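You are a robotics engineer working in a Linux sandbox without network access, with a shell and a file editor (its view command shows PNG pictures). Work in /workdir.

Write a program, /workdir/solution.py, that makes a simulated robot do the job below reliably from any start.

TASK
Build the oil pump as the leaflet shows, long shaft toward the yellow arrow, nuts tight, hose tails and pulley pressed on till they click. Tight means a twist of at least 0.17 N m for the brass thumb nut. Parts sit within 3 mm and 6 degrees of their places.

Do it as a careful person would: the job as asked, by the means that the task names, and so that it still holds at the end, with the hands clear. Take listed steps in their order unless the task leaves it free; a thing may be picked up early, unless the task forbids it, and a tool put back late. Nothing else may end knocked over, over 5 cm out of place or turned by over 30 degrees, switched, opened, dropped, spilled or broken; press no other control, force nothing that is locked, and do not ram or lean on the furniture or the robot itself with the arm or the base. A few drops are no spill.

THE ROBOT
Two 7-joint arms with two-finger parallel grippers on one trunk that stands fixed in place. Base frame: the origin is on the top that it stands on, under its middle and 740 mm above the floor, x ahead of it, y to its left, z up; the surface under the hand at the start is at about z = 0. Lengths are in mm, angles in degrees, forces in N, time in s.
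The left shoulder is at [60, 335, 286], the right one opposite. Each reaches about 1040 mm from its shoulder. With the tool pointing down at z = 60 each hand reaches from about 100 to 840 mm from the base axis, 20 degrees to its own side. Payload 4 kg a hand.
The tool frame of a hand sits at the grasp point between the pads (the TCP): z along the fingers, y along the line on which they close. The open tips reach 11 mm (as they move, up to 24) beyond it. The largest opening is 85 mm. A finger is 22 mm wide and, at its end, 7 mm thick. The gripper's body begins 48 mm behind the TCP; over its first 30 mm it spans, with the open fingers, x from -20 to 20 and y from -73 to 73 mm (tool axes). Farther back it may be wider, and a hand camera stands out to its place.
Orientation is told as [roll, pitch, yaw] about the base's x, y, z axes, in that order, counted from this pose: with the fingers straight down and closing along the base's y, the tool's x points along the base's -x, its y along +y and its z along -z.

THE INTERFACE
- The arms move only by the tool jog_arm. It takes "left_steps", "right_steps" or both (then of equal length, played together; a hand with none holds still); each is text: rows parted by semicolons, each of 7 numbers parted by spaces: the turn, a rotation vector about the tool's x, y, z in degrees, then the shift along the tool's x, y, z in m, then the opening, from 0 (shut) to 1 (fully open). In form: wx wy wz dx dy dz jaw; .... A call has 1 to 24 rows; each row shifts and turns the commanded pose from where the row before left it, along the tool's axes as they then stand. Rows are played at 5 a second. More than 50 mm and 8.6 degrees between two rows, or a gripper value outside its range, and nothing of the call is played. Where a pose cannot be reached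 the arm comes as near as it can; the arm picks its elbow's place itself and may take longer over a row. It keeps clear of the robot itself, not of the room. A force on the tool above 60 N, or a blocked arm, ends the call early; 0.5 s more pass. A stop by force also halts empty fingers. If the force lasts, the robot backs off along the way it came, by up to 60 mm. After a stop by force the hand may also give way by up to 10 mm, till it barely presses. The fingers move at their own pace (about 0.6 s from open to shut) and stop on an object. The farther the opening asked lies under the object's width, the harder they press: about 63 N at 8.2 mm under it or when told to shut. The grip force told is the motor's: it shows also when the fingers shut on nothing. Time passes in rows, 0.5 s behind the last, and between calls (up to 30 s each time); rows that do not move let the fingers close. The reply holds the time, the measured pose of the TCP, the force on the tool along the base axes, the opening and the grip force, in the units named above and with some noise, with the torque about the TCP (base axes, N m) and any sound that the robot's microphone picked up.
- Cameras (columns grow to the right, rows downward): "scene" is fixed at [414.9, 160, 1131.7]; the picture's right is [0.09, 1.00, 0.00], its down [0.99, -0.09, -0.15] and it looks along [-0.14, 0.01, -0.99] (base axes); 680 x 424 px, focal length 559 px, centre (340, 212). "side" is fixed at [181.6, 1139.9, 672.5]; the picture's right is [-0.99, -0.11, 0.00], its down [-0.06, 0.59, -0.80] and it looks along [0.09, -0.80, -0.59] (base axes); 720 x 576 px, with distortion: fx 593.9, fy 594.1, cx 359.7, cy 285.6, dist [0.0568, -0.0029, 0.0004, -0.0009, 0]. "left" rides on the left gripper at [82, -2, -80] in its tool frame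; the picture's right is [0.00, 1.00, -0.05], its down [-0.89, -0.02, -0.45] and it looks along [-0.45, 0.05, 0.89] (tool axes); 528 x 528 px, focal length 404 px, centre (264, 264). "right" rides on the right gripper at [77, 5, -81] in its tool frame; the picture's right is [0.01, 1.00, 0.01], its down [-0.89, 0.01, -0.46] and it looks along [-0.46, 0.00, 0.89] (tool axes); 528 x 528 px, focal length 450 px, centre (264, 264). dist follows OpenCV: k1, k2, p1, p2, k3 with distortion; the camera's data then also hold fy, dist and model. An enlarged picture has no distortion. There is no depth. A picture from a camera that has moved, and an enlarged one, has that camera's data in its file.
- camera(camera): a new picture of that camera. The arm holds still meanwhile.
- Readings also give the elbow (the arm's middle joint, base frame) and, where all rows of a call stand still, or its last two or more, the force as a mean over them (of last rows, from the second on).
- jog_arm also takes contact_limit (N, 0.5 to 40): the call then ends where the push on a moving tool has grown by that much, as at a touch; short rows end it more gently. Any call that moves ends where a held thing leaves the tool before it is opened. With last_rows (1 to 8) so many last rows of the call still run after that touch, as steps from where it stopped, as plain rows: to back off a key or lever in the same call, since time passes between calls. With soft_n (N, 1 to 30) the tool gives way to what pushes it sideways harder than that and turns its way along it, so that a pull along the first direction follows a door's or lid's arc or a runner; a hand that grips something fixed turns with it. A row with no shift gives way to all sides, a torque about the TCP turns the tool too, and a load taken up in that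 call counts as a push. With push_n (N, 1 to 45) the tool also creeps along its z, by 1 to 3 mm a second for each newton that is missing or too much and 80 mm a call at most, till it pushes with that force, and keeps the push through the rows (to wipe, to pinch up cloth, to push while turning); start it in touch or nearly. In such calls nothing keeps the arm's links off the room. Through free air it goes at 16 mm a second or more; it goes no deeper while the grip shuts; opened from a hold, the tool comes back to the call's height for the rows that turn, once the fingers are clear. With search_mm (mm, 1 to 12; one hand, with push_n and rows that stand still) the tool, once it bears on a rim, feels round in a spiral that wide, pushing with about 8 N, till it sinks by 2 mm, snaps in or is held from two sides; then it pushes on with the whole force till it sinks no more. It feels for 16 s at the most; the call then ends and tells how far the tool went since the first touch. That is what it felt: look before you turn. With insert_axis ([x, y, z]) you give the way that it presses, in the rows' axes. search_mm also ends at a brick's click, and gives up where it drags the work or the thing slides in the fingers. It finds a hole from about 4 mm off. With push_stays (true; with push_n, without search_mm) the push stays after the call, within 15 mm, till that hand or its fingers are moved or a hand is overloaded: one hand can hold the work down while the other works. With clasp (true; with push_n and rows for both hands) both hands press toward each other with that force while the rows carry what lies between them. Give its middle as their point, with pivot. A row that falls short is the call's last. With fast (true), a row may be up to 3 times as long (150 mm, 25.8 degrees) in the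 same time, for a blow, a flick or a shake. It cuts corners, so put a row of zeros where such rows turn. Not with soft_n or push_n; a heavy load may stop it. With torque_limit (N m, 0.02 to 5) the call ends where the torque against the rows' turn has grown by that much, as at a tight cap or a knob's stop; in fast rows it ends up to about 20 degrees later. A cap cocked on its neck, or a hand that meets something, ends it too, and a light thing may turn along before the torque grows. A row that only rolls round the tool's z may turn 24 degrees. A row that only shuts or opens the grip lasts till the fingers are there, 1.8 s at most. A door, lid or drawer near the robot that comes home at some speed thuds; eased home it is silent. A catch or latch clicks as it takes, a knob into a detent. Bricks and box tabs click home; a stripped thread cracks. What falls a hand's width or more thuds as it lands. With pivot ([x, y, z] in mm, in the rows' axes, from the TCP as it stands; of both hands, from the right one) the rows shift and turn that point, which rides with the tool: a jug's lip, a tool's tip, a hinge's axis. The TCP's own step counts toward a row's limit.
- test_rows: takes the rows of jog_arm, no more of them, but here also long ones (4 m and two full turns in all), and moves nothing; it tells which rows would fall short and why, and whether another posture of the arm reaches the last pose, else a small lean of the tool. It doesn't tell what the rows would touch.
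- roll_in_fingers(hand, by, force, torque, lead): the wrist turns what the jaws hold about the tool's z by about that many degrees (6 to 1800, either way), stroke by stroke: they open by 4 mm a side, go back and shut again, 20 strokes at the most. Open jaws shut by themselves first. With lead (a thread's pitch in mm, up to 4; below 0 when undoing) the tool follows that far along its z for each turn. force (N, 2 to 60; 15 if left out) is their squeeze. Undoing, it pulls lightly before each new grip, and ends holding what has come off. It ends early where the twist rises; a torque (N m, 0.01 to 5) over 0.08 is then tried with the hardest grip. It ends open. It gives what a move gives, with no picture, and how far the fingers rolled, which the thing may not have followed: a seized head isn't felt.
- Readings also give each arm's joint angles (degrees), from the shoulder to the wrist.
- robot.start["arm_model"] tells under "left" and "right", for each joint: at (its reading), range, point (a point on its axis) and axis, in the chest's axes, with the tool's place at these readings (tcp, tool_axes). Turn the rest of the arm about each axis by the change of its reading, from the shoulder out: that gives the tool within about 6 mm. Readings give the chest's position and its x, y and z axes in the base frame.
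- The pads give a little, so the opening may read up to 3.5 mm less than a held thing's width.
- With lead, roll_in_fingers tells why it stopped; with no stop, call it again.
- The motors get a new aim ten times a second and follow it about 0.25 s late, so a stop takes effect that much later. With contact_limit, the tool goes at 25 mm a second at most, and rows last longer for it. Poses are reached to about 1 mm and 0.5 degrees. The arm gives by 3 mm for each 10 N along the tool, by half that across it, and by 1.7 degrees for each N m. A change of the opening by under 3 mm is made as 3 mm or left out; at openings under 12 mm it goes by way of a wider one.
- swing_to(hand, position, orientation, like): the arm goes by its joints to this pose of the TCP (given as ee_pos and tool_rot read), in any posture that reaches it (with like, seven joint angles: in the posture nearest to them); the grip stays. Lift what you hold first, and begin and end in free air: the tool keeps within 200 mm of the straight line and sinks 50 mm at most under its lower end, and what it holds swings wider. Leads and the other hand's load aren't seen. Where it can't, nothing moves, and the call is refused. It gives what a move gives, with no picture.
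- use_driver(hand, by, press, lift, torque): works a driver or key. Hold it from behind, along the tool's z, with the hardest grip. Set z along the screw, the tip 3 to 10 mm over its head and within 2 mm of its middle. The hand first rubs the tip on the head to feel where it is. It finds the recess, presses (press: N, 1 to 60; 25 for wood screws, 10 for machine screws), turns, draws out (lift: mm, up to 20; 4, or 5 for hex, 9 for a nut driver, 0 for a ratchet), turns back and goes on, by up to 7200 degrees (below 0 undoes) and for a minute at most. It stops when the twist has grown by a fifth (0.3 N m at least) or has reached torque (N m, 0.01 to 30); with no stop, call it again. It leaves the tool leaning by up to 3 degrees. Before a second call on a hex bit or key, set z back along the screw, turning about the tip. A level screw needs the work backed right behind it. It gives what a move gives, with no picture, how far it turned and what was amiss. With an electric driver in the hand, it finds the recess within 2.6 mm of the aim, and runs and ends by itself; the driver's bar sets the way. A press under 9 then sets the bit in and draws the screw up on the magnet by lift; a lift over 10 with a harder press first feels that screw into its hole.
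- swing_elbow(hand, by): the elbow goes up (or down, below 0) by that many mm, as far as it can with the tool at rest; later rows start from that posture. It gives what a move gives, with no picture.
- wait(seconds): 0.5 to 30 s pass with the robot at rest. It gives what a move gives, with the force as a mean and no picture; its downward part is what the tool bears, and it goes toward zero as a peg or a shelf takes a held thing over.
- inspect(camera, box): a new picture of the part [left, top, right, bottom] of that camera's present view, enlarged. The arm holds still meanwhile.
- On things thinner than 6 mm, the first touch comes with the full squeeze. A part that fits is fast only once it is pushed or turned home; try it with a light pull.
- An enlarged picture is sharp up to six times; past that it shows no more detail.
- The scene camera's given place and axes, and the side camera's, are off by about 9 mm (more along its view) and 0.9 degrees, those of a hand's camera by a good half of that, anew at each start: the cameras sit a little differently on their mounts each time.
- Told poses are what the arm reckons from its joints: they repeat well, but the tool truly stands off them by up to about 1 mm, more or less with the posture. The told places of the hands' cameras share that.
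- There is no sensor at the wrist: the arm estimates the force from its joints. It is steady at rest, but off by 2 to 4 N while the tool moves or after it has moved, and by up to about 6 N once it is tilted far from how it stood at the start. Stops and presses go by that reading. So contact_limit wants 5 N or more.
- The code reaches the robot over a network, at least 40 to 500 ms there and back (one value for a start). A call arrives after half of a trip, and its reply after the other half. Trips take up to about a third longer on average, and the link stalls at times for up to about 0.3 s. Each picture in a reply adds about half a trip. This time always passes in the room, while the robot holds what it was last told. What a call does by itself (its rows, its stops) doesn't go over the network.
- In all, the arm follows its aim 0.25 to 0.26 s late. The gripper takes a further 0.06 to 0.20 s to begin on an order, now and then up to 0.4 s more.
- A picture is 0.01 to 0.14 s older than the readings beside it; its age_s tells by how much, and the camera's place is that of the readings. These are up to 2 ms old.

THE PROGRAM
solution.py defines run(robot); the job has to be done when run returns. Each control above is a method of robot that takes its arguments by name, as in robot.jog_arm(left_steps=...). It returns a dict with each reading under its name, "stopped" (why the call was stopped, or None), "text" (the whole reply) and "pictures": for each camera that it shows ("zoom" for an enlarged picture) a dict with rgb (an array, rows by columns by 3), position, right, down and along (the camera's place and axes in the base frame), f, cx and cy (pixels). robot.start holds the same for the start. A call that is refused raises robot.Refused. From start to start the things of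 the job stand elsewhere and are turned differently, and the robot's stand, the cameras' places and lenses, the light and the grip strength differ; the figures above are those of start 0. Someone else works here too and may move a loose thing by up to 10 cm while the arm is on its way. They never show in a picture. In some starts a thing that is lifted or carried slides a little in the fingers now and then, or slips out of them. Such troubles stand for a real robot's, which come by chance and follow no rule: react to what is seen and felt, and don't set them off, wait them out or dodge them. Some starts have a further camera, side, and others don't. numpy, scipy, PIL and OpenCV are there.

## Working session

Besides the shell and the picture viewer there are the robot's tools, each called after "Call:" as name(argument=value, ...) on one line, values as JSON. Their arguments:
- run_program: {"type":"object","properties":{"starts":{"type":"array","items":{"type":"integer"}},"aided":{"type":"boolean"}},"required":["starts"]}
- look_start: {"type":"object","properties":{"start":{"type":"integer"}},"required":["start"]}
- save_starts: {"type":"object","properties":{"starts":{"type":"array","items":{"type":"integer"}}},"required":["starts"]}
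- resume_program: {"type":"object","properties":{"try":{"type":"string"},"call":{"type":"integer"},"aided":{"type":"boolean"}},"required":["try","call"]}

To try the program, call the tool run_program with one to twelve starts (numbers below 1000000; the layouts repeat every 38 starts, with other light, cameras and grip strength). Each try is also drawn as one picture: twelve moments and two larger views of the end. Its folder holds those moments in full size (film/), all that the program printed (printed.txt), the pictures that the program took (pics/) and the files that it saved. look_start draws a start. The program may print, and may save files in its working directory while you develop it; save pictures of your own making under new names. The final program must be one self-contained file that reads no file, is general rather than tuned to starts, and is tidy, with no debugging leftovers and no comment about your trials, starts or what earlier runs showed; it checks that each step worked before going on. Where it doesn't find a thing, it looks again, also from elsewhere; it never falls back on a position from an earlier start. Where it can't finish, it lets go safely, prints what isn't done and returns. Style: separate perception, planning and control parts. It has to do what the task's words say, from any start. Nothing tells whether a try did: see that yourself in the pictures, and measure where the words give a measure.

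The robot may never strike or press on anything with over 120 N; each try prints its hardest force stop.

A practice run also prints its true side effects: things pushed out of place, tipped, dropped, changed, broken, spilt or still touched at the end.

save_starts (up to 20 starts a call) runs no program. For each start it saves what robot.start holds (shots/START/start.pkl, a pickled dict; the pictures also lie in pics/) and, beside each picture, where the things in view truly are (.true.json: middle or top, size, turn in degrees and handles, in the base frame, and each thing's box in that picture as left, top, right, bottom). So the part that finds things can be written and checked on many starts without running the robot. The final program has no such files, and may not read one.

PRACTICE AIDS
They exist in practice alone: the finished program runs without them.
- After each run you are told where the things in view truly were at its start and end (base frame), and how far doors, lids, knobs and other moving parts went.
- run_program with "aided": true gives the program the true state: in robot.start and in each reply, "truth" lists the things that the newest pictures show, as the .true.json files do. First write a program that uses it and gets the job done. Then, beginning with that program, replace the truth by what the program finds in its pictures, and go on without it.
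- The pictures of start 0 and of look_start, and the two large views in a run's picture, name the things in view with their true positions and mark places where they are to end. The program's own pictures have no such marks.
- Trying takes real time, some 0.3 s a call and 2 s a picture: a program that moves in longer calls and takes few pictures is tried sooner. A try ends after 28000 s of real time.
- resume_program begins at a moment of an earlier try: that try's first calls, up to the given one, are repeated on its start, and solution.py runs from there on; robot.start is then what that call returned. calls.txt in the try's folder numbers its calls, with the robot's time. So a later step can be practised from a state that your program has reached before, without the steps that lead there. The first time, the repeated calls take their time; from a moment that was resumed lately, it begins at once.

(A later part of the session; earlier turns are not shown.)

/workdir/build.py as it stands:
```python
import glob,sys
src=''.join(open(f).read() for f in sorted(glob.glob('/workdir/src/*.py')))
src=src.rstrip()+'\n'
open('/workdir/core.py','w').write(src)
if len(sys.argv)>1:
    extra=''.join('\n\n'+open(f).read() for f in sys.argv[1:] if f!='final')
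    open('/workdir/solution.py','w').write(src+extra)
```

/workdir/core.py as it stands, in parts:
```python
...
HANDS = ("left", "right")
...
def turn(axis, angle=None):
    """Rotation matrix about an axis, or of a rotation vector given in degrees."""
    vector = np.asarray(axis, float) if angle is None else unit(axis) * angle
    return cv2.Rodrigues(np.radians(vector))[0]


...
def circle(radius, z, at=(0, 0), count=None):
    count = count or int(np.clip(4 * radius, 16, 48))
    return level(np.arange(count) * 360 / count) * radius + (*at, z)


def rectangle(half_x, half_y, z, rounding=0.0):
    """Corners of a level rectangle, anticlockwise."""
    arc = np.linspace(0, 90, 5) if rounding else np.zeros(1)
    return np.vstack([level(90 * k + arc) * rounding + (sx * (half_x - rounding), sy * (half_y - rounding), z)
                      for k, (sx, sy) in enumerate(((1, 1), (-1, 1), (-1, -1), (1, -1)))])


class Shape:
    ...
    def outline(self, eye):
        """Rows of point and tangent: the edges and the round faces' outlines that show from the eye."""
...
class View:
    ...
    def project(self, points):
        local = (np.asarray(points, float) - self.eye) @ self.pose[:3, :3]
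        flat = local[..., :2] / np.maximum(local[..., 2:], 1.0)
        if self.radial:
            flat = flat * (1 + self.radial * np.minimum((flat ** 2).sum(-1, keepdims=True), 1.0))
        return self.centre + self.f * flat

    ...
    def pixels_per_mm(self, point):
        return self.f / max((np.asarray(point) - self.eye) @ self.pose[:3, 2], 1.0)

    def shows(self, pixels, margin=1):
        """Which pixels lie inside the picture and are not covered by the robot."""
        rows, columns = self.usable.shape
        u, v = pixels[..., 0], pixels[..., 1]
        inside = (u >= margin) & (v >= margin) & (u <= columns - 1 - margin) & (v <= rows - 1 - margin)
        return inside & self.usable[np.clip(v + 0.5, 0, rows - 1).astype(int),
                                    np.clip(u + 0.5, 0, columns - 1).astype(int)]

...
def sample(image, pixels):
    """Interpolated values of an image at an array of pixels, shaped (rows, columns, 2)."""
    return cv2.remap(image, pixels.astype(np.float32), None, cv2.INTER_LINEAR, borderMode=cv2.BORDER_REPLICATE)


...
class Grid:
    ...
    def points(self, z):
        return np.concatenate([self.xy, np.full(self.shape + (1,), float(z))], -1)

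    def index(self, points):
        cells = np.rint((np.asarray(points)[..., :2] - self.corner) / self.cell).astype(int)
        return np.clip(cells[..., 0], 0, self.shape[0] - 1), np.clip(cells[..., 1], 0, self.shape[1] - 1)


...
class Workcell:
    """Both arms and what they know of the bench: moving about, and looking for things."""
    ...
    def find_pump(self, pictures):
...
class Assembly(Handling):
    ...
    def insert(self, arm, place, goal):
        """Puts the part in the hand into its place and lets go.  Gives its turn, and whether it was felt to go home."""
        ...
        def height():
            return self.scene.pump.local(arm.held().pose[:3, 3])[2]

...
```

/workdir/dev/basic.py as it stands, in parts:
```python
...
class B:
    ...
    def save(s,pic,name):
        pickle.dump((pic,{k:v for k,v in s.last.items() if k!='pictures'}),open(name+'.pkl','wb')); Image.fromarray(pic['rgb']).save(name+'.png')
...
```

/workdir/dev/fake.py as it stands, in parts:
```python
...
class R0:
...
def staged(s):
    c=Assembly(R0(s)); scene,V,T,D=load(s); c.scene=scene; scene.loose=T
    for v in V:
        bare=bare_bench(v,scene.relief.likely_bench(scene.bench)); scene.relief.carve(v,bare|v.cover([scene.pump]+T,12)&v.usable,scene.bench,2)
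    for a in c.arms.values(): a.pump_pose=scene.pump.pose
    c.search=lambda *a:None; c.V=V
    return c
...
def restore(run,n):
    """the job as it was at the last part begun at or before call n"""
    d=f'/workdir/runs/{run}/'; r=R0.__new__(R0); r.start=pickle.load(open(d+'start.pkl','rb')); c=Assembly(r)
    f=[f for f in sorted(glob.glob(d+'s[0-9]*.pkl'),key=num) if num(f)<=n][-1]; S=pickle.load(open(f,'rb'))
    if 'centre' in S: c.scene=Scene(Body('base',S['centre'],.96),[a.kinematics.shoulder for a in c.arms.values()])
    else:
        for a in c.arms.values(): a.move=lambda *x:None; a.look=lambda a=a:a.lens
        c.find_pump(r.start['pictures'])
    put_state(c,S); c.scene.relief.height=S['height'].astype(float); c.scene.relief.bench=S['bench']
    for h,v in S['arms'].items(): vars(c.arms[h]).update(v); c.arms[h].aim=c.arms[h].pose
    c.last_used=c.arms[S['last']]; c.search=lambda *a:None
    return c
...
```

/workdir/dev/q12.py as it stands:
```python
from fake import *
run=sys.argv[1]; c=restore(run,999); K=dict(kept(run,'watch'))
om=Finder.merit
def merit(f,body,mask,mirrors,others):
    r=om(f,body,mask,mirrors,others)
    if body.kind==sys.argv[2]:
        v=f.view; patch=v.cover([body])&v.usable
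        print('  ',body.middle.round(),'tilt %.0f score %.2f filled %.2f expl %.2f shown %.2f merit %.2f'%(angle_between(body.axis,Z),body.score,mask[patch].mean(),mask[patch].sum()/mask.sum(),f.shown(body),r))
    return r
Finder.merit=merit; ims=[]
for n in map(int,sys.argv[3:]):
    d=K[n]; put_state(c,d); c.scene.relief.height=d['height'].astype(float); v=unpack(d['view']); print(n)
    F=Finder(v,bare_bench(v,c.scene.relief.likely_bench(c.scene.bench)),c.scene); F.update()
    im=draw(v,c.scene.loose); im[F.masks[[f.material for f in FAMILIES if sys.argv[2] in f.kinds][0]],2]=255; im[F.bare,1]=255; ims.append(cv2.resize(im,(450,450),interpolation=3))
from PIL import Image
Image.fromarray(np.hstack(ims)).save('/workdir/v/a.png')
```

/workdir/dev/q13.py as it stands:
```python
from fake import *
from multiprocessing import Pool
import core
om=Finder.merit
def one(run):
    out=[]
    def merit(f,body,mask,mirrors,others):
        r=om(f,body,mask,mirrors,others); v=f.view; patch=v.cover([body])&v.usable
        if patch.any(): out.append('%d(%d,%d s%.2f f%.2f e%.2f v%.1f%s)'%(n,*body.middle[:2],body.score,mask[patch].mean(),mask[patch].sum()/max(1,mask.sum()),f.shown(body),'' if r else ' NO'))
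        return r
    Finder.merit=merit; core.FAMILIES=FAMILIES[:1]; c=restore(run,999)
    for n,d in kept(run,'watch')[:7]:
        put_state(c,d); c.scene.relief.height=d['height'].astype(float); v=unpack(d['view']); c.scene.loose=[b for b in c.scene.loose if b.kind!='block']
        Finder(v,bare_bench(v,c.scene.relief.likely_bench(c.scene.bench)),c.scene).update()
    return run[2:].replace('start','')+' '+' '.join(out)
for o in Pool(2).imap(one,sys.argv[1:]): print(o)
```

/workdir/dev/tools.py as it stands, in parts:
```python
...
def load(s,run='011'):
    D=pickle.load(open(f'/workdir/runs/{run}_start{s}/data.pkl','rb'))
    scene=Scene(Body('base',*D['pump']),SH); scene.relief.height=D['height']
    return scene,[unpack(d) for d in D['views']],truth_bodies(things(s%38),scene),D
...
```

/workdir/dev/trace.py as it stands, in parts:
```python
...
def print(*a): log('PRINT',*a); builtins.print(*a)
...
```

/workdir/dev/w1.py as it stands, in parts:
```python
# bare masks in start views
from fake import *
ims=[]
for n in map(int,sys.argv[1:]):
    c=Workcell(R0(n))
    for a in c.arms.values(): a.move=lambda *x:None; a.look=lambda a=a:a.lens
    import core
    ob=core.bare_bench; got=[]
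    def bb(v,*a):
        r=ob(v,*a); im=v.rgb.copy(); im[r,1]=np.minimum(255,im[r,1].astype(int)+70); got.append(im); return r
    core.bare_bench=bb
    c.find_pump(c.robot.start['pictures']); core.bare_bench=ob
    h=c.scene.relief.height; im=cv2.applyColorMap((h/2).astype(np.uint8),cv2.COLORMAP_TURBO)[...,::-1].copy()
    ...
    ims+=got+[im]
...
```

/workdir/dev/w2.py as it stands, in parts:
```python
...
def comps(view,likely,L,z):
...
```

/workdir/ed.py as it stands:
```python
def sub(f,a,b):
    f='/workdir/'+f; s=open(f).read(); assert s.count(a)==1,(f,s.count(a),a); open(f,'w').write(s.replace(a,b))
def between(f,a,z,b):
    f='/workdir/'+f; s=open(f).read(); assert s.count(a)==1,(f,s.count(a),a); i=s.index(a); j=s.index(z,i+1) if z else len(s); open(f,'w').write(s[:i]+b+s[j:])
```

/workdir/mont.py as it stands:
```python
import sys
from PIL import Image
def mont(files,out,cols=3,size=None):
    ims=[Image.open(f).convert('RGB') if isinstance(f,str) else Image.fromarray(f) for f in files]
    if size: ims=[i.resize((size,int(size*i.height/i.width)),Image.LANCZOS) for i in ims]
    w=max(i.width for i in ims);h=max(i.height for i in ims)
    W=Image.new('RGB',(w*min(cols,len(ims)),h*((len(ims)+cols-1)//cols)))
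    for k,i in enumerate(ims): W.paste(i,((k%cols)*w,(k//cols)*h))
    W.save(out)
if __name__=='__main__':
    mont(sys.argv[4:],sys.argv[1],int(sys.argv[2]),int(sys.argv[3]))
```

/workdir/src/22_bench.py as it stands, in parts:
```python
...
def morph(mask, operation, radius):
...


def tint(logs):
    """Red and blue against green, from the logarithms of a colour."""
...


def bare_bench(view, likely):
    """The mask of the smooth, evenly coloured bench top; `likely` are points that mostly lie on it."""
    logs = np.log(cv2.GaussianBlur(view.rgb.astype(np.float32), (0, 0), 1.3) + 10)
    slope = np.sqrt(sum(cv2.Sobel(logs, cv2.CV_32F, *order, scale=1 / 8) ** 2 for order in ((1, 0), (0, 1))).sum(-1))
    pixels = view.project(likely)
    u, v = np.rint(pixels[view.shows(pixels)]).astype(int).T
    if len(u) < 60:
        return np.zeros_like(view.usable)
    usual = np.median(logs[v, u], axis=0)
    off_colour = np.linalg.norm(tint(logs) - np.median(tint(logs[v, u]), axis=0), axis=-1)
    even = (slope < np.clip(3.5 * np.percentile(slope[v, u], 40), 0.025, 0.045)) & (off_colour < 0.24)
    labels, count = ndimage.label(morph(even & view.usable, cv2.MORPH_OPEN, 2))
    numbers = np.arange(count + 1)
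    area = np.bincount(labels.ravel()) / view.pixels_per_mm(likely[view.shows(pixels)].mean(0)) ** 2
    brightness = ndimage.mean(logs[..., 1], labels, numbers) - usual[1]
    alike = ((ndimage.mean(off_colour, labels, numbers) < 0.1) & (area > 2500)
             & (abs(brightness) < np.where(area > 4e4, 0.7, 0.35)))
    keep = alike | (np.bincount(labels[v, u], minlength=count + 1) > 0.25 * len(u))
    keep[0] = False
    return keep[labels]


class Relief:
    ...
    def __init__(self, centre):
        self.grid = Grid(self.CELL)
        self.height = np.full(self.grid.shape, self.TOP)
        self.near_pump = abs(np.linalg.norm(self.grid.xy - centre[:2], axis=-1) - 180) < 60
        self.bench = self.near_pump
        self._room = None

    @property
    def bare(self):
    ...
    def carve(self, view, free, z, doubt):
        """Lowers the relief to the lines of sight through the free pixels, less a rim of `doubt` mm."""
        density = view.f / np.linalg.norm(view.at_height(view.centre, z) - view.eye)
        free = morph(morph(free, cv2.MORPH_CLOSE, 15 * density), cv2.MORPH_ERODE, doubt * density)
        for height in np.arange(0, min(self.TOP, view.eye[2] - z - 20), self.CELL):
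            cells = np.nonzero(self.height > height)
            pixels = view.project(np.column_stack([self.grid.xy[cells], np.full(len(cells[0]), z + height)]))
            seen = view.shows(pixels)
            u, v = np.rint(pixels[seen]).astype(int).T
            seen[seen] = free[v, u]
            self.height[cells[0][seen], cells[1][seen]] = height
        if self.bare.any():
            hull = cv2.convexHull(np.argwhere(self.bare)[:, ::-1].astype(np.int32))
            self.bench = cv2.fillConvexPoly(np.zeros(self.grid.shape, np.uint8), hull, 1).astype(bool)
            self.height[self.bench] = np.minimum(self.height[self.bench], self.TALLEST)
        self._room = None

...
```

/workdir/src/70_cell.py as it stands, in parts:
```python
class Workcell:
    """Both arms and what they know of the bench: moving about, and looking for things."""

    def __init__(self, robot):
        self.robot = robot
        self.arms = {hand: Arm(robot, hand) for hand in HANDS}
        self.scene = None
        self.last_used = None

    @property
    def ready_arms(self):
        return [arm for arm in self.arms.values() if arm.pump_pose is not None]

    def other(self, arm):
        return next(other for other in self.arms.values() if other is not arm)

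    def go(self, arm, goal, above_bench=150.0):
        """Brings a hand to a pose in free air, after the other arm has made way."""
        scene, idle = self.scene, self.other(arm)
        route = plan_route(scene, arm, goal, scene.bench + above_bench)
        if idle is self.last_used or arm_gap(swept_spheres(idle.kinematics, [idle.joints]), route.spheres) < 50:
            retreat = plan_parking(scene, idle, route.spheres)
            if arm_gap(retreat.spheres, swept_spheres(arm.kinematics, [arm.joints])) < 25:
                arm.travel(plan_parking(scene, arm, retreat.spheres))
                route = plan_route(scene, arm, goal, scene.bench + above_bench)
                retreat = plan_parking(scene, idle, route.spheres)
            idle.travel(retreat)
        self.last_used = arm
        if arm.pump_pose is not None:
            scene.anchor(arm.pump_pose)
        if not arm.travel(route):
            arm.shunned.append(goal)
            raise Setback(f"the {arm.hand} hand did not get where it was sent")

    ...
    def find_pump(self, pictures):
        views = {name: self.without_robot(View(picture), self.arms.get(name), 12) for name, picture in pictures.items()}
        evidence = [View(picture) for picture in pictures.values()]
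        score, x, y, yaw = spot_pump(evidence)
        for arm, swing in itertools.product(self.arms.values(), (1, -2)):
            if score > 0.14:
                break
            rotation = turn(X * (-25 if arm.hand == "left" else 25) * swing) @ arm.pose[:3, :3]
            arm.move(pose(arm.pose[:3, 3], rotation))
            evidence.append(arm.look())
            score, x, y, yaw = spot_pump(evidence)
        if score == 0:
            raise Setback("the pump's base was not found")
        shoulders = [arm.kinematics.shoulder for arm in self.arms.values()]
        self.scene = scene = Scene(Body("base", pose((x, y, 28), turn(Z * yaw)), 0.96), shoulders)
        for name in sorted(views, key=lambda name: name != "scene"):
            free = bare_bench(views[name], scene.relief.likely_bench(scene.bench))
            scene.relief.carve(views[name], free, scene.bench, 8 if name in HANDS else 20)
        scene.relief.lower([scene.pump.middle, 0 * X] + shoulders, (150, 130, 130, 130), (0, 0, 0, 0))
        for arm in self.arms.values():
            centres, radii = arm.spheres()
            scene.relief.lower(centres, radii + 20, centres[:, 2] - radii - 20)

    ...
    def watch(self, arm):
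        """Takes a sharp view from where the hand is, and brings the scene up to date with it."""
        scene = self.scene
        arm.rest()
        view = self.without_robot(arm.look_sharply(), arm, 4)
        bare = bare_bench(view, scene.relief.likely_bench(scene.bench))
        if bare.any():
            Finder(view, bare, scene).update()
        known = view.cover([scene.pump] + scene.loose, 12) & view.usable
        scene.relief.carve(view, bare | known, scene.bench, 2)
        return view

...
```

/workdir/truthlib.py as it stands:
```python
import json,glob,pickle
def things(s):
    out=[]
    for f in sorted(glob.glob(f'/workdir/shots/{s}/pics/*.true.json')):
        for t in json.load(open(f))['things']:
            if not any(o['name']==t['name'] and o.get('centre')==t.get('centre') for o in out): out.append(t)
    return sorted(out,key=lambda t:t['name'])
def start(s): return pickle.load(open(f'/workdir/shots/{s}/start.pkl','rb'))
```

```bash
cd /workdir/dev; python3 - <<'E'
import numpy as np,cv2
np.set_printoptions(suppress=True,precision=3,linewidth=200)
A=np.load('/tmp/comps.npy'); n,k,bad,area,share,off,dr,db,br,tex,r0,b0=A.T
kept=((off<.1)&(area>2500)&(abs(br)<np.where(area>4e4,.7,.35)))|(share>.25)
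print(A[kept&(bad>.5)])
def plot(x,y,xr,yr):
    im=np.full((500,500,3),255,np.uint8)
    for a,b,c,s,ar in zip(x,y,bad,share,area):
        if ar<2500: continue
        col=(0,0,0) if s>.25 else (0,0,255) if c>.5 else (0,160,0)
        cv2.circle(im,(int((a-xr[0])/(xr[1]-xr[0])*500),int(500-(b-yr[0])/(yr[1]-yr[0])*500)),2,col,-1)
    cv2.rectangle(im,(0,0),(499,499),0); return im
cv2.imwrite('../v/a.png',np.hstack([plot(dr,db,(-.25,.25),(-.25,.25)),plot(db-dr,br,(-.3,.3),(-1,1)),plot(db-dr,np.log10(area),(-.3,.3),(3,6)),plot(db-dr,tex,(-.3,.3),(0,3))]))
print(np.percentile((r0-b0)[share>.25],[0,1,5,25,50,75,100]))
E
python3 w1.py 25 63 54 >/dev/null; cp ../v/a.png ../v/b.png; python3 - <<'E'
import numpy as np,cv2
A=np.load('/tmp/comps.npy'); n,k,bad,area,share,off,dr,db,br,tex,r0,b0=A.T
def plot(x,y,xr,yr):
    im=np.full((450,450,3),255,np.uint8)
    for a,b,c,s,ar in zip(x,y,bad,share,area):
        if ar<2500: continue
        col=(0,0,0) if s>.25 else (0,0,255) if c>.5 else (0,160,0)
        cv2.circle(im,(int((a-xr[0])/(xr[1]-xr[0])*450),int(450-(b-yr[0])/(yr[1]-yr[0])*450)),2,col,-1)
    cv2.rectangle(im,(0,0),(449,449),0); return im
cv2.imwrite('../v/a.png',np.hstack([plot(dr,db,(-.25,.25),(-.25,.25)),plot(db-dr,br,(-.3,.3),(-1,1)),plot(db-dr,np.log10(area),(-.3,.3),(3,6)),plot(db-dr,tex,(-.3,.3),(0,3))]))
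E
```

```text
[[   46.        0.        1.    20287.389     0.        0.099    -0.074     0.066     0.184     0.452     0.196    -0.125]
 [   46.        0.        1.     3018.85      0.        0.094    -0.073     0.059     0.163     0.454     0.196    -0.125]
 [   46.        0.        1.     2713.371     0.        0.092    -0.07      0.059     0.201     0.624     0.196    -0.125]
 [   46.        1.        1.     5165.808     0.        0.098    -0.075     0.063     0.285     0.678     0.135    -0.126]
 [   46.        2.        0.783  4008.732     0.        0.084    -0.062     0.056     0.245     0.543     0.201    -0.128]
 [   46.        2.        1.     3560.994     0.        0.087    -0.065     0.058     0.206     0.377     0.201    -0.128]
 [   46.        2.        1.     2923.36      0.022     0.088    -0.067     0.058     0.174     0.39      0.201    -0.128]
 [   46.        2.        1.     5223.024     0.042     0.093    -0.068     0.063     0.183     0.335     0.201    -0.128]
 [   46.        2.        1.     5548.809     0.        0.092    -0.068     0.062     0.167     0.347     0.201    -0.128]
 [   46.        3.        0.968  4670.317     0.006     0.087    -0.065     0.058     0.235     0.696     0.051    -0.092]
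 [   54.        0.        1.     2681.684     0.        0.093    -0.005     0.093     0.124     0.404     0.179    -0.176]
 [   75.        1.        1.     2797.486     0.        0.082     0.008    -0.078     0.203     1.225     0.197    -0.027]
 [   81.        0.        1.    33366.567     0.        0.069     0.007     0.068    -0.301     1.091     0.037    -0.111]]
[0.061 0.123 0.199 0.273 0.332 0.4   0.65 ]
```

View /workdir/v/a.png

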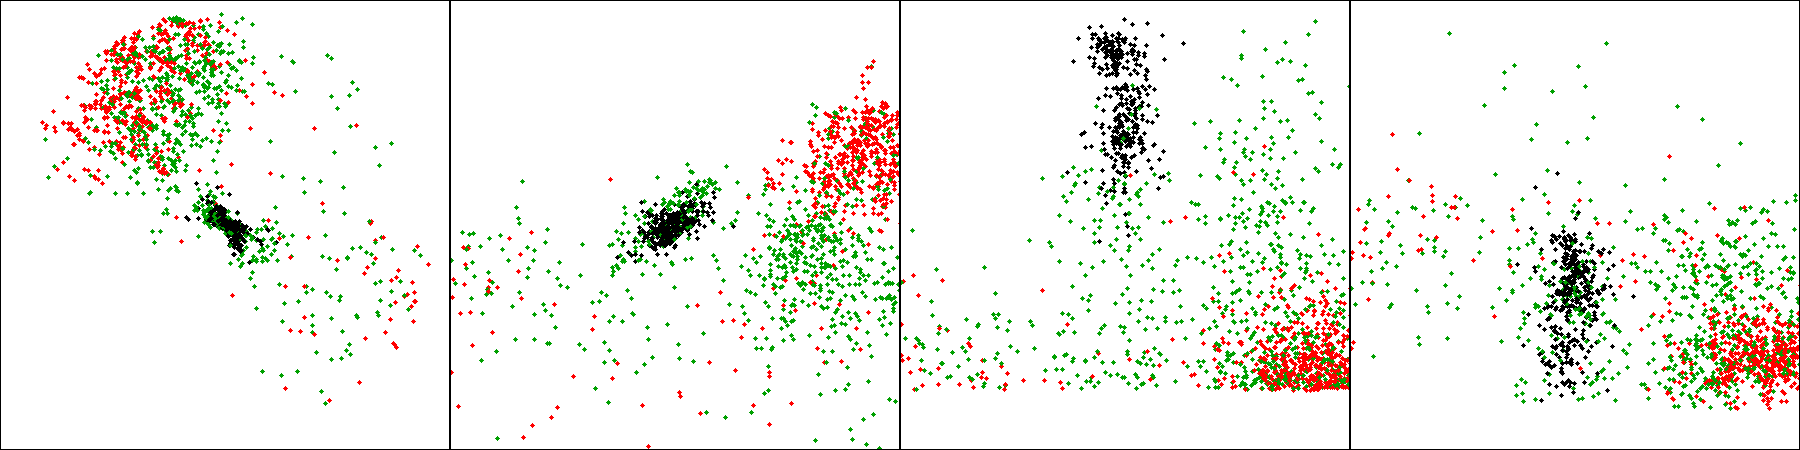

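View /workdir/v/b.png

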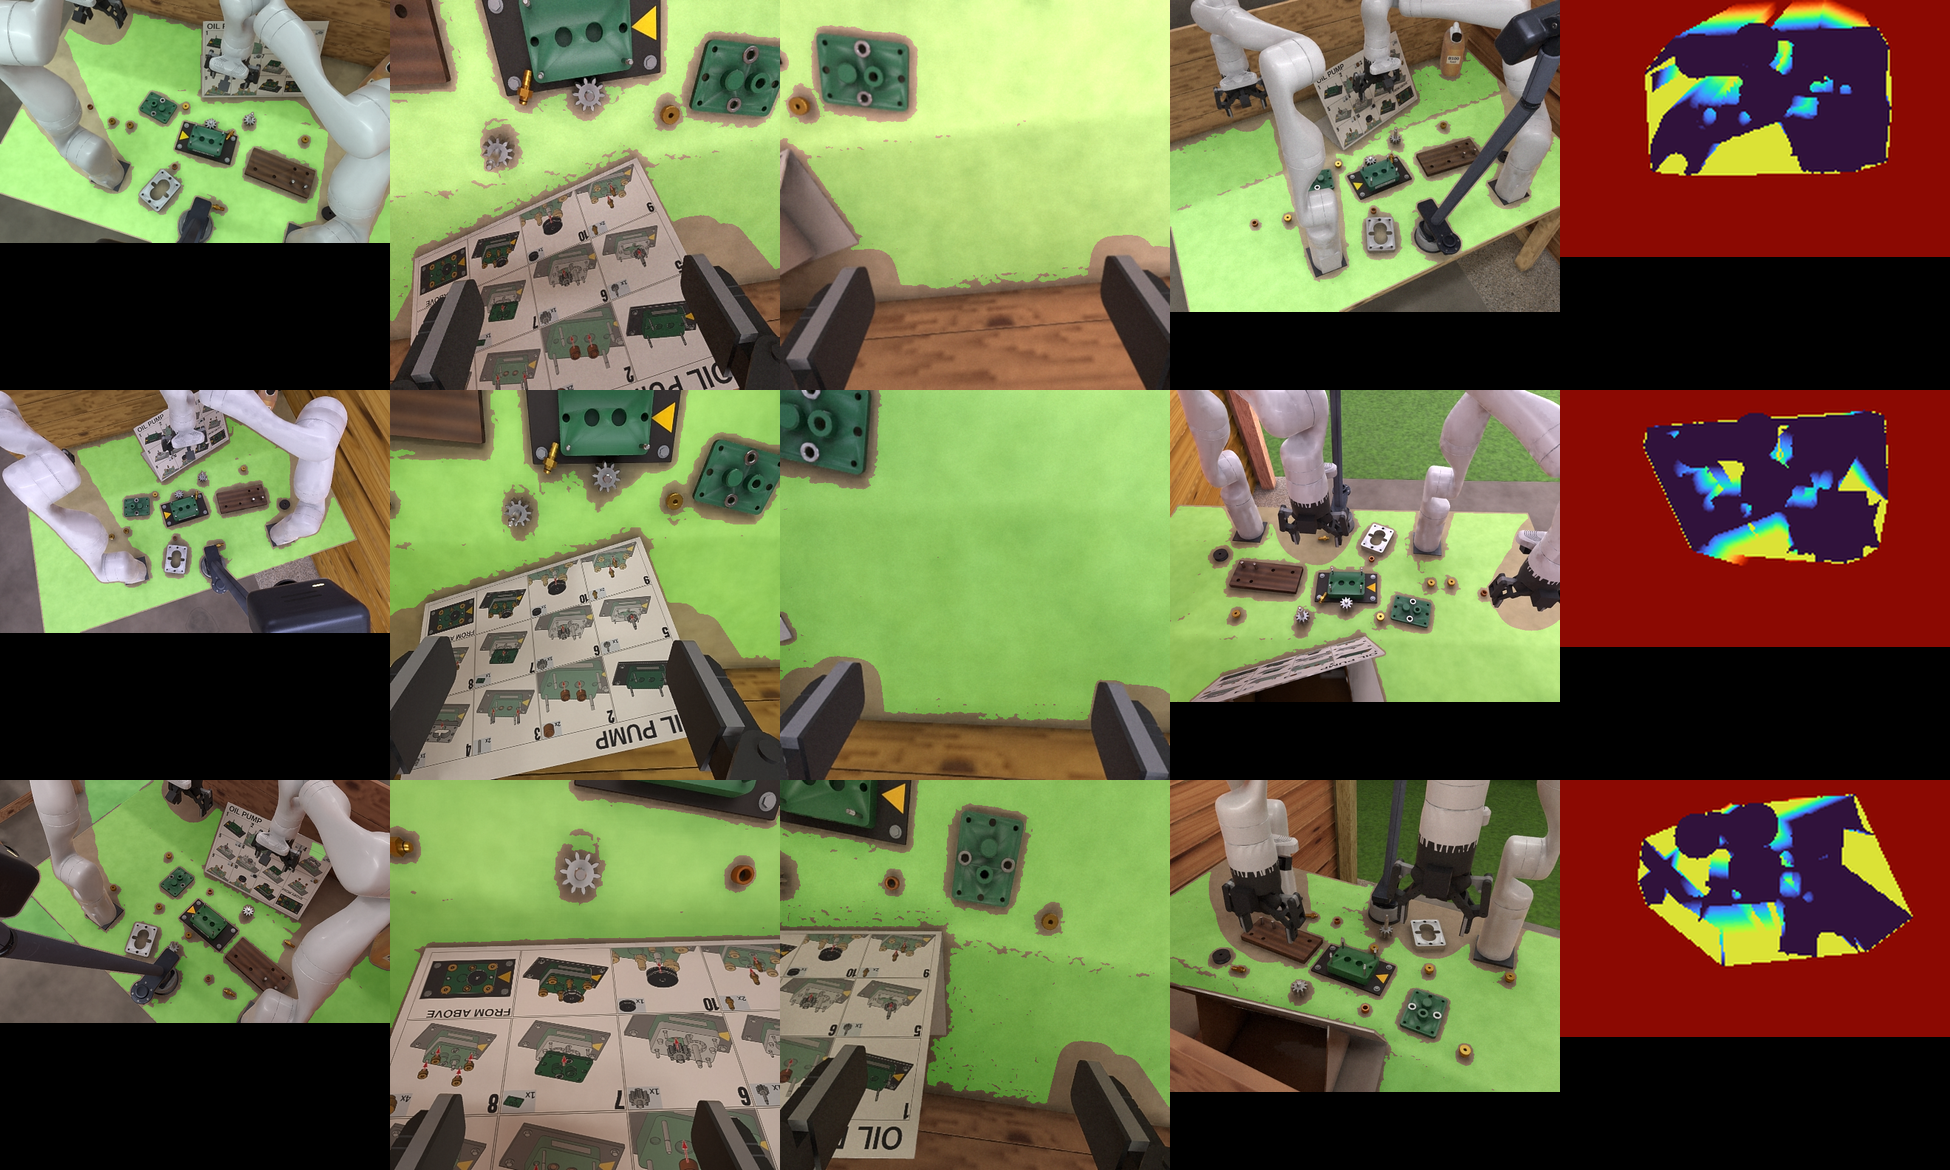

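```bash
cd /workdir; python3 - <<'E'
from ed import *
f='src/22_bench.py'
between(f,'    usual = np.median(logs[v, u], axis=0)','    keep[0] = False','''    hue = tint(logs) - np.median(tint(logs[v, u]), axis=0)
    even = (slope < np.clip(3.5 * np.percentile(slope[v, u], 40), 0.025, 0.045)) & (np.linalg.norm(hue, axis=-1) < 0.24)
    labels, count = ndimage.label(morph(even & view.usable, cv2.MORPH_OPEN, 2))
    area = np.bincount(labels.ravel()) / view.pixels_per_mm(likely[view.shows(pixels)].mean(0)) ** 2
    red, blue, light = (ndimage.mean(layer, labels, np.arange(count + 1))
                        for layer in (hue[..., 0], hue[..., 1], logs[..., 1] - np.median(logs[v, u, 1])))
    alike = (abs(red + blue) < 0.045) & (red - blue < 0.12) & (blue - red < 0.06) & (area > 2500)
    alike &= np.where(area > 4e4, abs(light) < 0.7, (light > -0.35) & (light < 0.1))      # paper is lighter and bluer
    keep = alike | (np.bincount(labels[v, u], minlength=count + 1) > 0.25 * len(u))
''')
sub(f,'''        if self.bare.any():
            hull = cv2.convexHull(np.argwhere(self.bare)[:, ::-1].astype(np.int32))
''','''        wide = morph(self.bare, cv2.MORPH_OPEN, 2)
        if wide.any():
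            hull = cv2.convexHull(np.argwhere(wide)[:, ::-1].astype(np.int32))
''')
E
sed -n 14,36p src/22_bench.py; python3 build.py; cat > dev/w3.py <<'E'
from fake import *
ims=[]
for n in eval(sys.argv[1]):
    c=Workcell(R0(n))
    for a in c.arms.values(): a.move=lambda *x:None; a.look=lambda a=a:a.lens
    c.find_pump(c.robot.start['pictures'])
    h=c.scene.relief.height; im=cv2.applyColorMap((h/2).astype(np.uint8),cv2.COLORMAP_TURBO)[...,::-1].copy()
    for t in things(n):
        if 'leaflet' in t['name']:
            p=rectangle(t['size'][0]/2,t['size'][1]/2,0)@turn(Z*t['yaw']).T+t['centre']
            cv2.polylines(im,[np.array(c.scene.relief.grid.index(p)).T[:,::-1].astype(np.int32)],True,(255,255,255))
            hh=h[c.scene.relief.grid.index(t['centre'])]
            if hh<125: print(n,'low',hh)
    cv2.putText(im,str(n),(2,12),0,.4,(255,255,255)); ims.append(im)
np.save(sys.argv[2],np.array(ims))
E
cd dev; export OMP_NUM_THREADS=1; python3 w3.py 'range(50)' /tmp/a.npy & python3 w3.py 'range(50,100)' /tmp/b.npy; wait; python3 -c "
import sys; sys.path.insert(0,'..')
import numpy as np
from mont import mont
mont(list(np.load('/tmp/a.npy'))+list(np.load('/tmp/b.npy')),'../v/a.png',10,190)"
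```

```text
def bare_bench(view, likely):
    """The mask of the smooth, evenly coloured bench top; `likely` are points that mostly lie on it."""
    logs = np.log(cv2.GaussianBlur(view.rgb.astype(np.float32), (0, 0), 1.3) + 10)
    slope = np.sqrt(sum(cv2.Sobel(logs, cv2.CV_32F, *order, scale=1 / 8) ** 2 for order in ((1, 0), (0, 1))).sum(-1))
    pixels = view.project(likely)
    u, v = np.rint(pixels[view.shows(pixels)]).astype(int).T
    if len(u) < 60:
        return np.zeros_like(view.usable)
    hue = tint(logs) - np.median(tint(logs[v, u]), axis=0)
    even = (slope < np.clip(3.5 * np.percentile(slope[v, u], 40), 0.025, 0.045)) & (np.linalg.norm(hue, axis=-1) < 0.24)
    labels, count = ndimage.label(morph(even & view.usable, cv2.MORPH_OPEN, 2))
    area = np.bincount(labels.ravel()) / view.pixels_per_mm(likely[view.shows(pixels)].mean(0)) ** 2
    red, blue, light = (ndimage.mean(layer, labels, np.arange(count + 1))
                        for layer in (hue[..., 0], hue[..., 1], logs[..., 1] - np.median(logs[v, u, 1])))
    alike = (abs(red + blue) < 0.045) & (red - blue < 0.12) & (blue - red < 0.06) & (area > 2500)
    alike &= np.where(area > 4e4, abs(light) < 0.7, (light > -0.35) & (light < 0.1))      # paper is lighter and bluer
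    keep = alike | (np.bincount(labels[v, u], minlength=count + 1) > 0.25 * len(u))
    keep[0] = False
    return keep[labels]


class Relief:
    """How high whatever stands on the bench can be at most: every line of sight to bare bench is free."""
```

View /workdir/v/a.png

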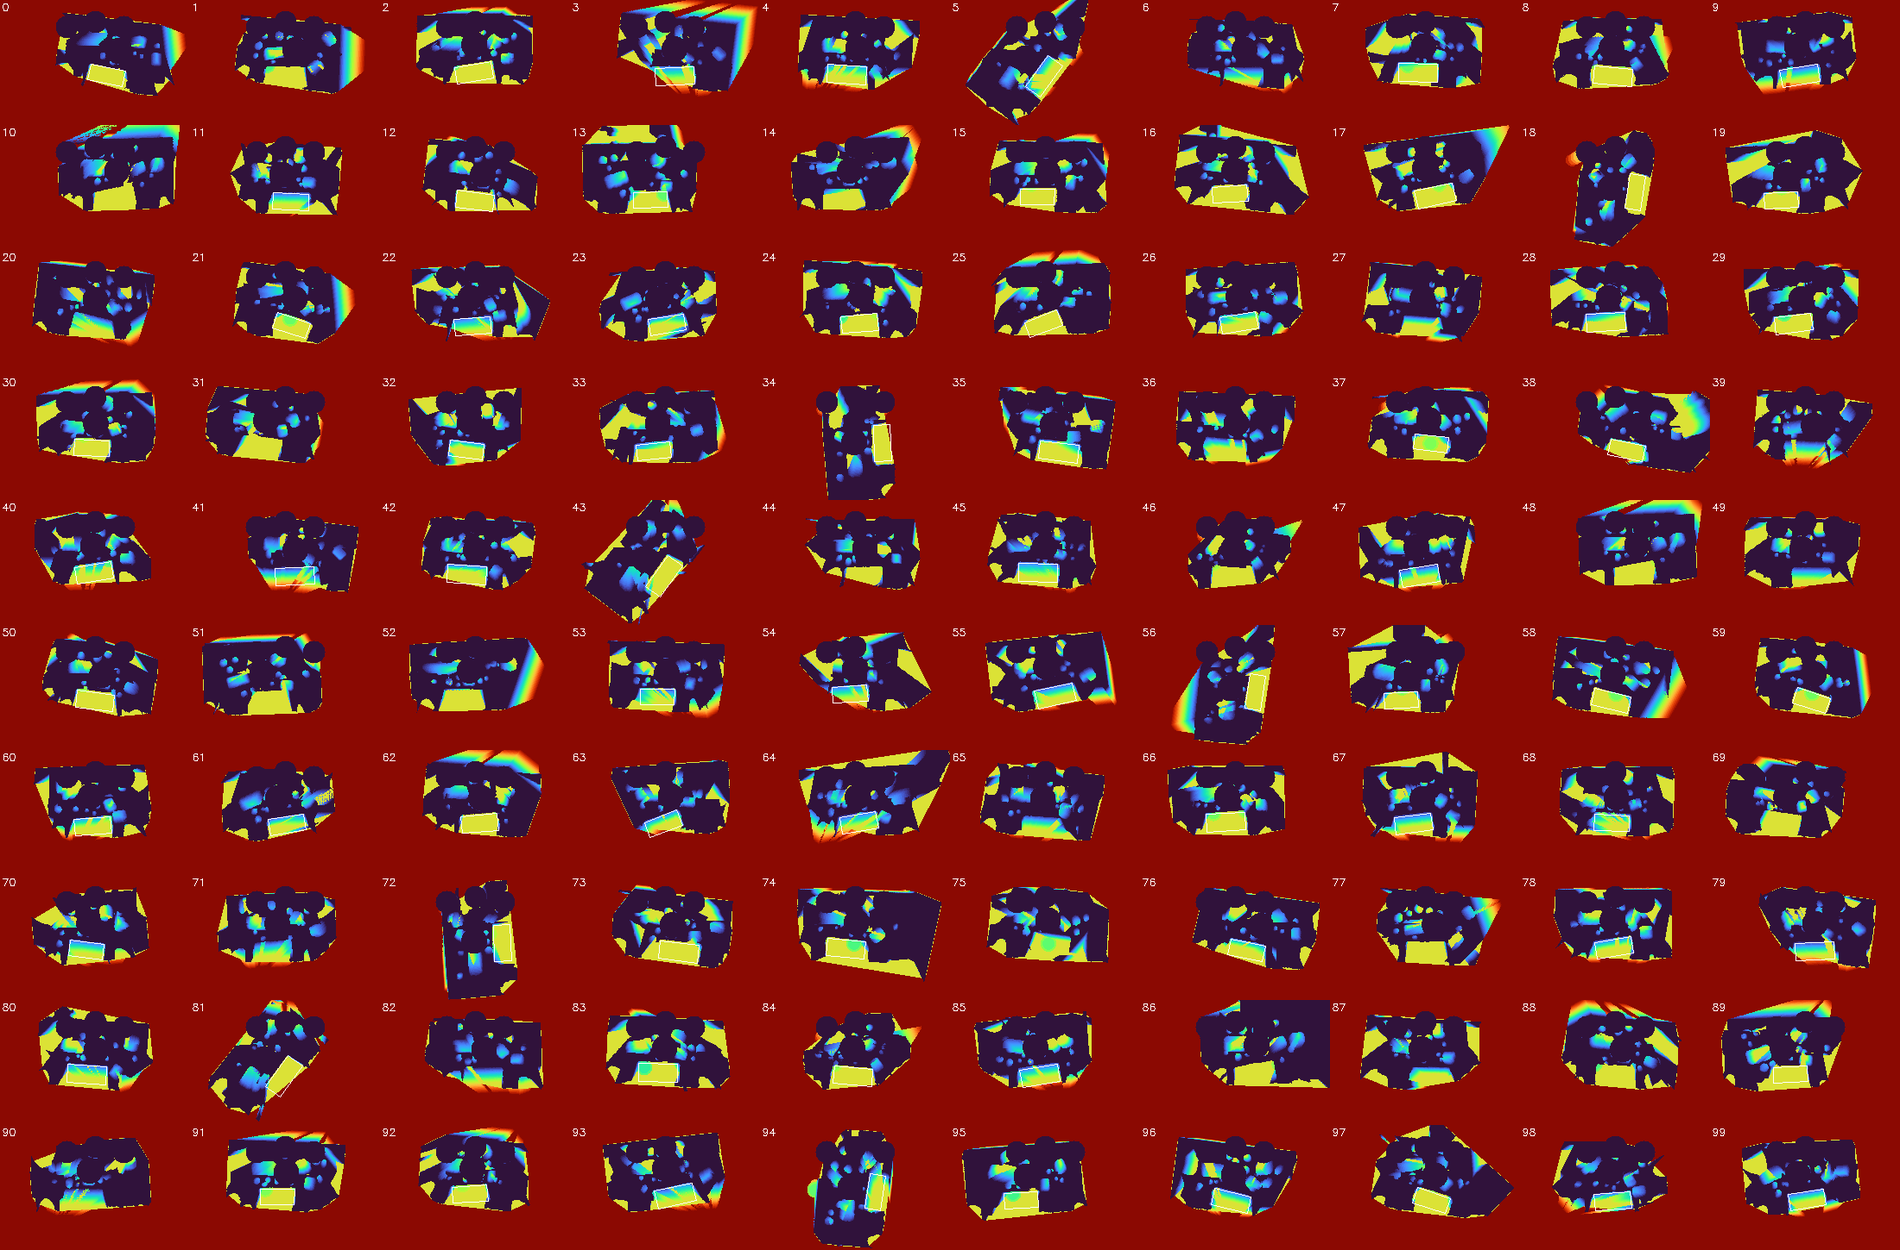

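```bash
cd /workdir/dev; sed -i 's/5,390/5,330/' w1.py; python3 w1.py 86 74 64 97
```

```text
(no output)
```

View /workdir/v/a.png

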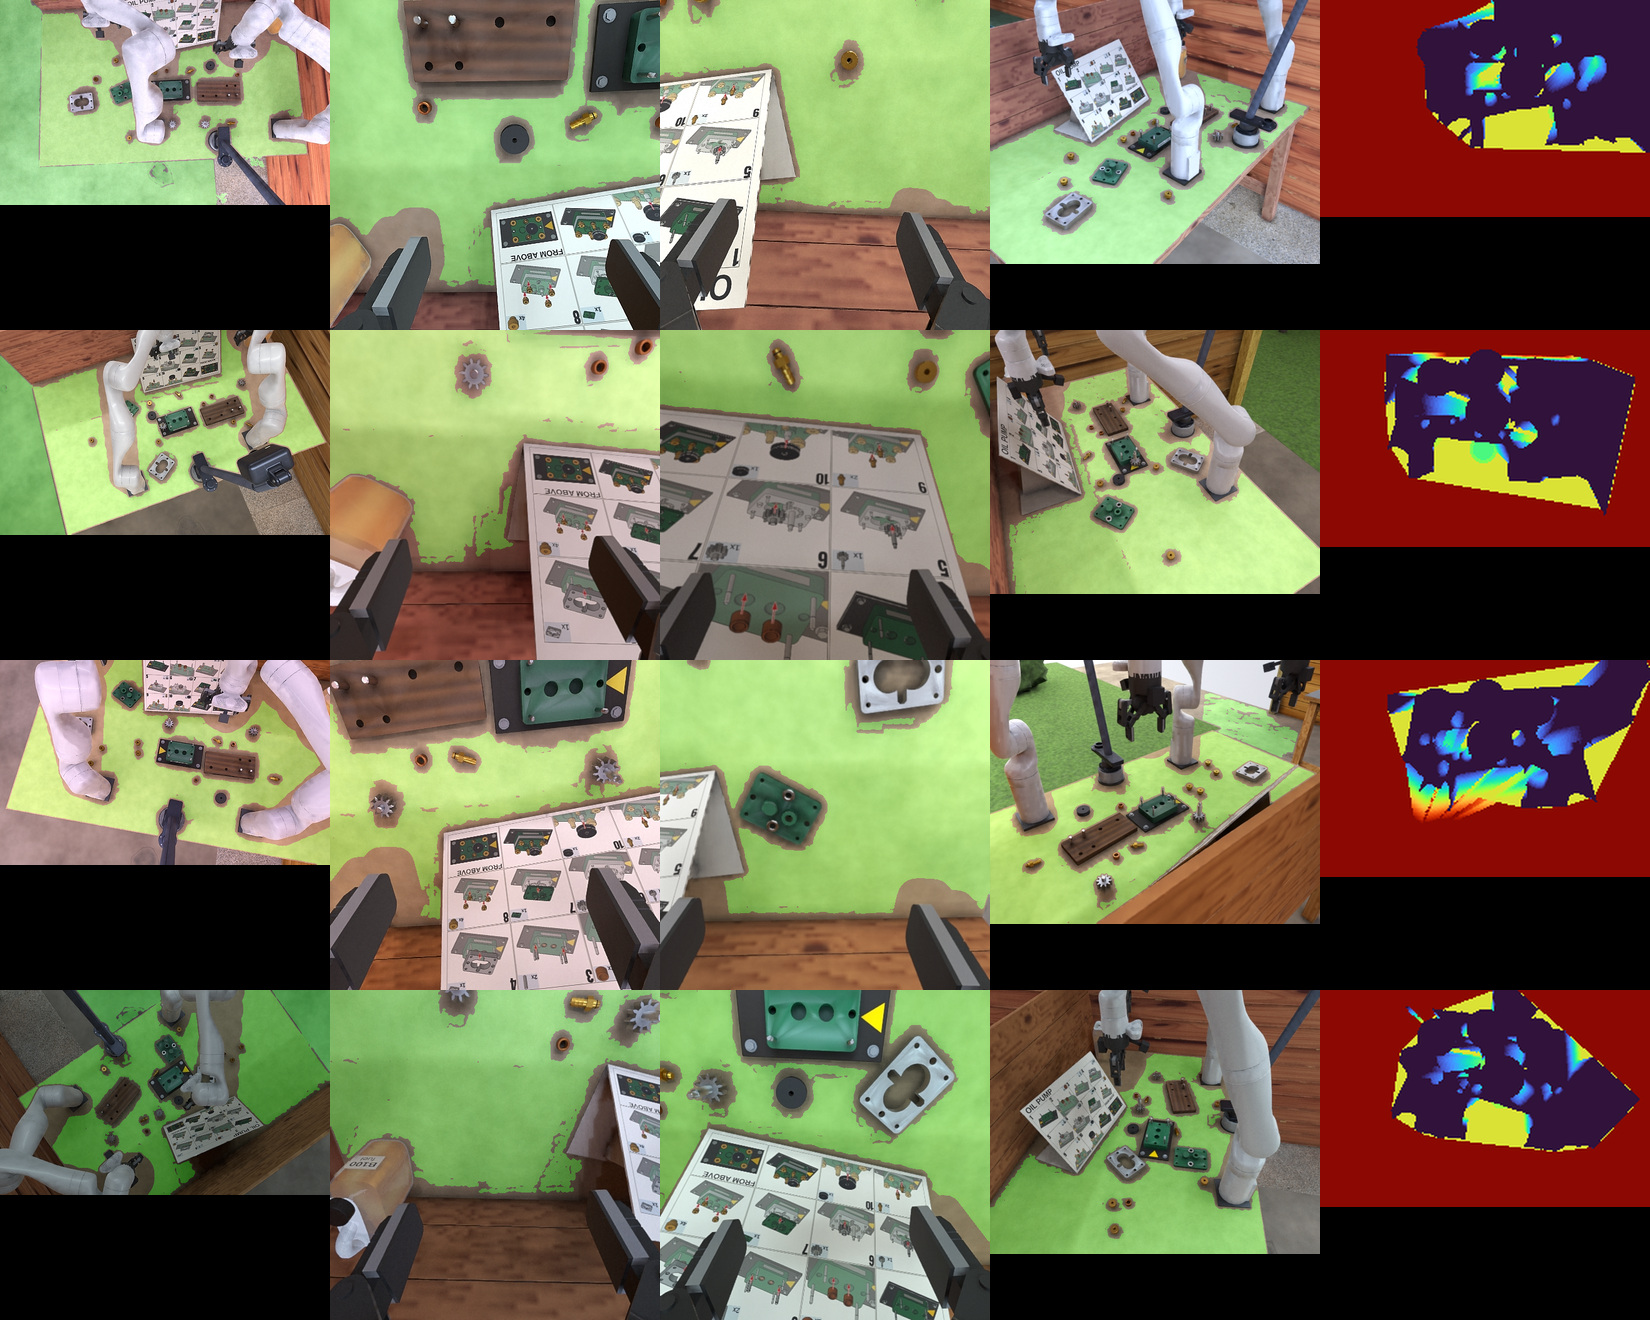

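```bash
cd /workdir; python3 - <<'E'
from ed import *
f='src/22_bench.py'
sub(f,'''    """The mask of the smooth, evenly coloured bench top; `likely` are points that mostly lie on it."""''',
'''    """Masks of the smooth, evenly coloured bench top: what looks like it, and what surely is.

    `likely` are points that mostly lie on it.
    """''')
sub(f,"        return np.zeros_like(view.usable)\n","        return np.zeros_like(view.usable), np.zeros_like(view.usable)\n")
between(f,'    keep = alike | (np.bincount','class Relief','''    sure = np.bincount(labels[v, u], minlength=count + 1) > 0.25 * len(u)
    return (alike | sure)[labels] & (labels > 0), sure[labels] & (labels > 0)


''')
between(f,'        self.near_pump = abs(','        self._room = None\n\n    @property','''        self.from_pump = np.linalg.norm(self.grid.xy - centre[:2], axis=-1)
        self.bench = self.from_pump < 120
''')
between(f,'    @property\n    def bare','        density = view.f','''    @property
    def bare(self):
        return self.bench & (self.height == 0)

    def likely_bench(self, z):
        return self.grid.points(z)[self.bare if self.bare.sum() > 500 else abs(self.from_pump - 180) < 60]

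    def widen(self, view, top, z):
        """Takes a mask of the bench top into the bench's outline."""
        pixels = view.project(self.grid.points(z))
        seen = view.shows(pixels) & (sample(top.astype(np.float32), pixels) > 0.5)
        hull = cv2.convexHull(np.argwhere(self.bench | morph(seen, cv2.MORPH_ERODE, 2))[:, ::-1].astype(np.int32))
        self.bench = cv2.fillConvexPoly(np.zeros(self.grid.shape, np.uint8), hull, 1).astype(bool)

    def carve(self, view, free, z, doubt):
        """Lowers the relief to the lines of sight through the free pixels, less a rim of `doubt` mm."""
''')
between(f,'        wide = morph(self.bare','        self._room = None\n\n    def lower','''        inland = self.bench | morph(self.height == 0, cv2.MORPH_CLOSE, 18)
        self.height[inland] = np.minimum(self.height[inland], self.TALLEST)
''')
f='src/70_cell.py'
sub(f,'''        for name in sorted(views, key=lambda name: name != "scene"):
            free = bare_bench(views[name], scene.relief.likely_bench(scene.bench))
            scene.relief.carve(views[name], free,''','''        for name in sorted(views, key=lambda name: (name in HANDS, name)):
            bare, top = bare_bench(views[name], scene.relief.likely_bench(scene.bench))
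            scene.relief.widen(views[name], top, scene.bench)
            scene.relief.carve(views[name], bare,''')
sub(f,"        bare = bare_bench(view,","        bare, top = bare_bench(view,")
sub(f,"        scene.relief.carve(view, bare | known","        scene.relief.widen(view, top, scene.bench)\n        scene.relief.carve(view, bare | known")
E
sed -n 30,90p src/22_bench.py; python3 build.py; cd dev; sed -i 's/bare_bench(v,c.scene.relief.likely_bench(c.scene.bench))/bare_bench(v,c.scene.relief.likely_bench(c.scene.bench))[0]/' q12.py q13.py; sed -i 's/bare=bare_bench(v,scene.relief.likely_bench(scene.bench));/bare,top=bare_bench(v,scene.relief.likely_bench(scene.bench)); scene.relief.widen(v,top,scene.bench);/' fake.py
sed -i "s/    for t in things(n):/    b=c.scene.relief.bench; im[b\&~morph(b,cv2.MORPH_ERODE,1)]=(255,0,255)\n    for t in things(n):/" w3.py
export OMP_NUM_THREADS=1; python3 w3.py 'range(50)' /tmp/a.npy & python3 w3.py 'range(50,100)' /tmp/b.npy; wait; python3 -c "
import sys; sys.path.insert(0,'..')
import numpy as np
from mont import mont
mont(list(np.load('/tmp/a.npy'))+list(np.load('/tmp/b.npy')),'../v/a.png',10,190)"
```

```text
                        for layer in (hue[..., 0], hue[..., 1], logs[..., 1] - np.median(logs[v, u, 1])))
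    alike = (abs(red + blue) < 0.045) & (red - blue < 0.12) & (blue - red < 0.06) & (area > 2500)
    alike &= np.where(area > 4e4, abs(light) < 0.7, (light > -0.35) & (light < 0.1))      # paper is lighter and bluer
    sure = np.bincount(labels[v, u], minlength=count + 1) > 0.25 * len(u)
    return (alike | sure)[labels] & (labels > 0), sure[labels] & (labels > 0)


class Relief:
    """How high whatever stands on the bench can be at most: every line of sight to bare bench is free."""
    CELL = 10.0
    TOP = 500.0           # this high means a wall, or unknown
    TALLEST = 300.0       # of things that stand on the bench

    def __init__(self, centre):
        self.grid = Grid(self.CELL)
        self.height = np.full(self.grid.shape, self.TOP)
        self.from_pump = np.linalg.norm(self.grid.xy - centre[:2], axis=-1)
        self.bench = self.from_pump < 120
        self._room = None

    @property
    def bare(self):
        return self.bench & (self.height == 0)

    def likely_bench(self, z):
        return self.grid.points(z)[self.bare if self.bare.sum() > 500 else abs(self.from_pump - 180) < 60]

    def widen(self, view, top, z):
        """Takes a mask of the bench top into the bench's outline."""
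        pixels = view.project(self.grid.points(z))
        seen = view.shows(pixels) & (sample(top.astype(np.float32), pixels) > 0.5)
        hull = cv2.convexHull(np.argwhere(self.bench | morph(seen, cv2.MORPH_ERODE, 2))[:, ::-1].astype(np.int32))
        self.bench = cv2.fillConvexPoly(np.zeros(self.grid.shape, np.uint8), hull, 1).astype(bool)

    def carve(self, view, free, z, doubt):
        """Lowers the relief to the lines of sight through the free pixels, less a rim of `doubt` mm."""
        density = view.f / np.linalg.norm(view.at_height(view.centre, z) - view.eye)
        free = morph(morph(free, cv2.MORPH_CLOSE, 15 * density), cv2.MORPH_ERODE, doubt * density)
        for height in np.arange(0, min(self.TOP, view.eye[2] - z - 20), self.CELL):
            cells = np.nonzero(self.height > height)
            pixels = view.project(np.column_stack([self.grid.xy[cells], np.full(len(cells[0]), z + height)]))
            seen = view.shows(pixels)
            u, v = np.rint(pixels[seen]).astype(int).T
            seen[seen] = free[v, u]
            self.height[cells[0][seen], cells[1][seen]] = height
        inland = self.bench | morph(self.height == 0, cv2.MORPH_CLOSE, 18)
        self.height[inland] = np.minimum(self.height[inland], self.TALLEST)
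        self._room = None

    def lower(self, centres, radii, heights):
        for centre, radius, height in zip(centres, radii, heights):
            under = np.linalg.norm(self.grid.xy - centre[:2], axis=-1) < radius
            self.height[under] = np.minimum(self.height[under], max(height, 0))
        self._room = None

    def room(self, points):
        """The distance from each point to the relief; negative inside it."""
        if self._room is None:
            solid = self.height[..., None] > np.arange(0, self.TOP, self.CELL) + self.CELL / 2
            outside, inside = (ndimage.distance_transform_edt(mask) for mask in (~solid, solid))
            self._room = (outside - np.minimum(inside, 6)) * self.CELL
```

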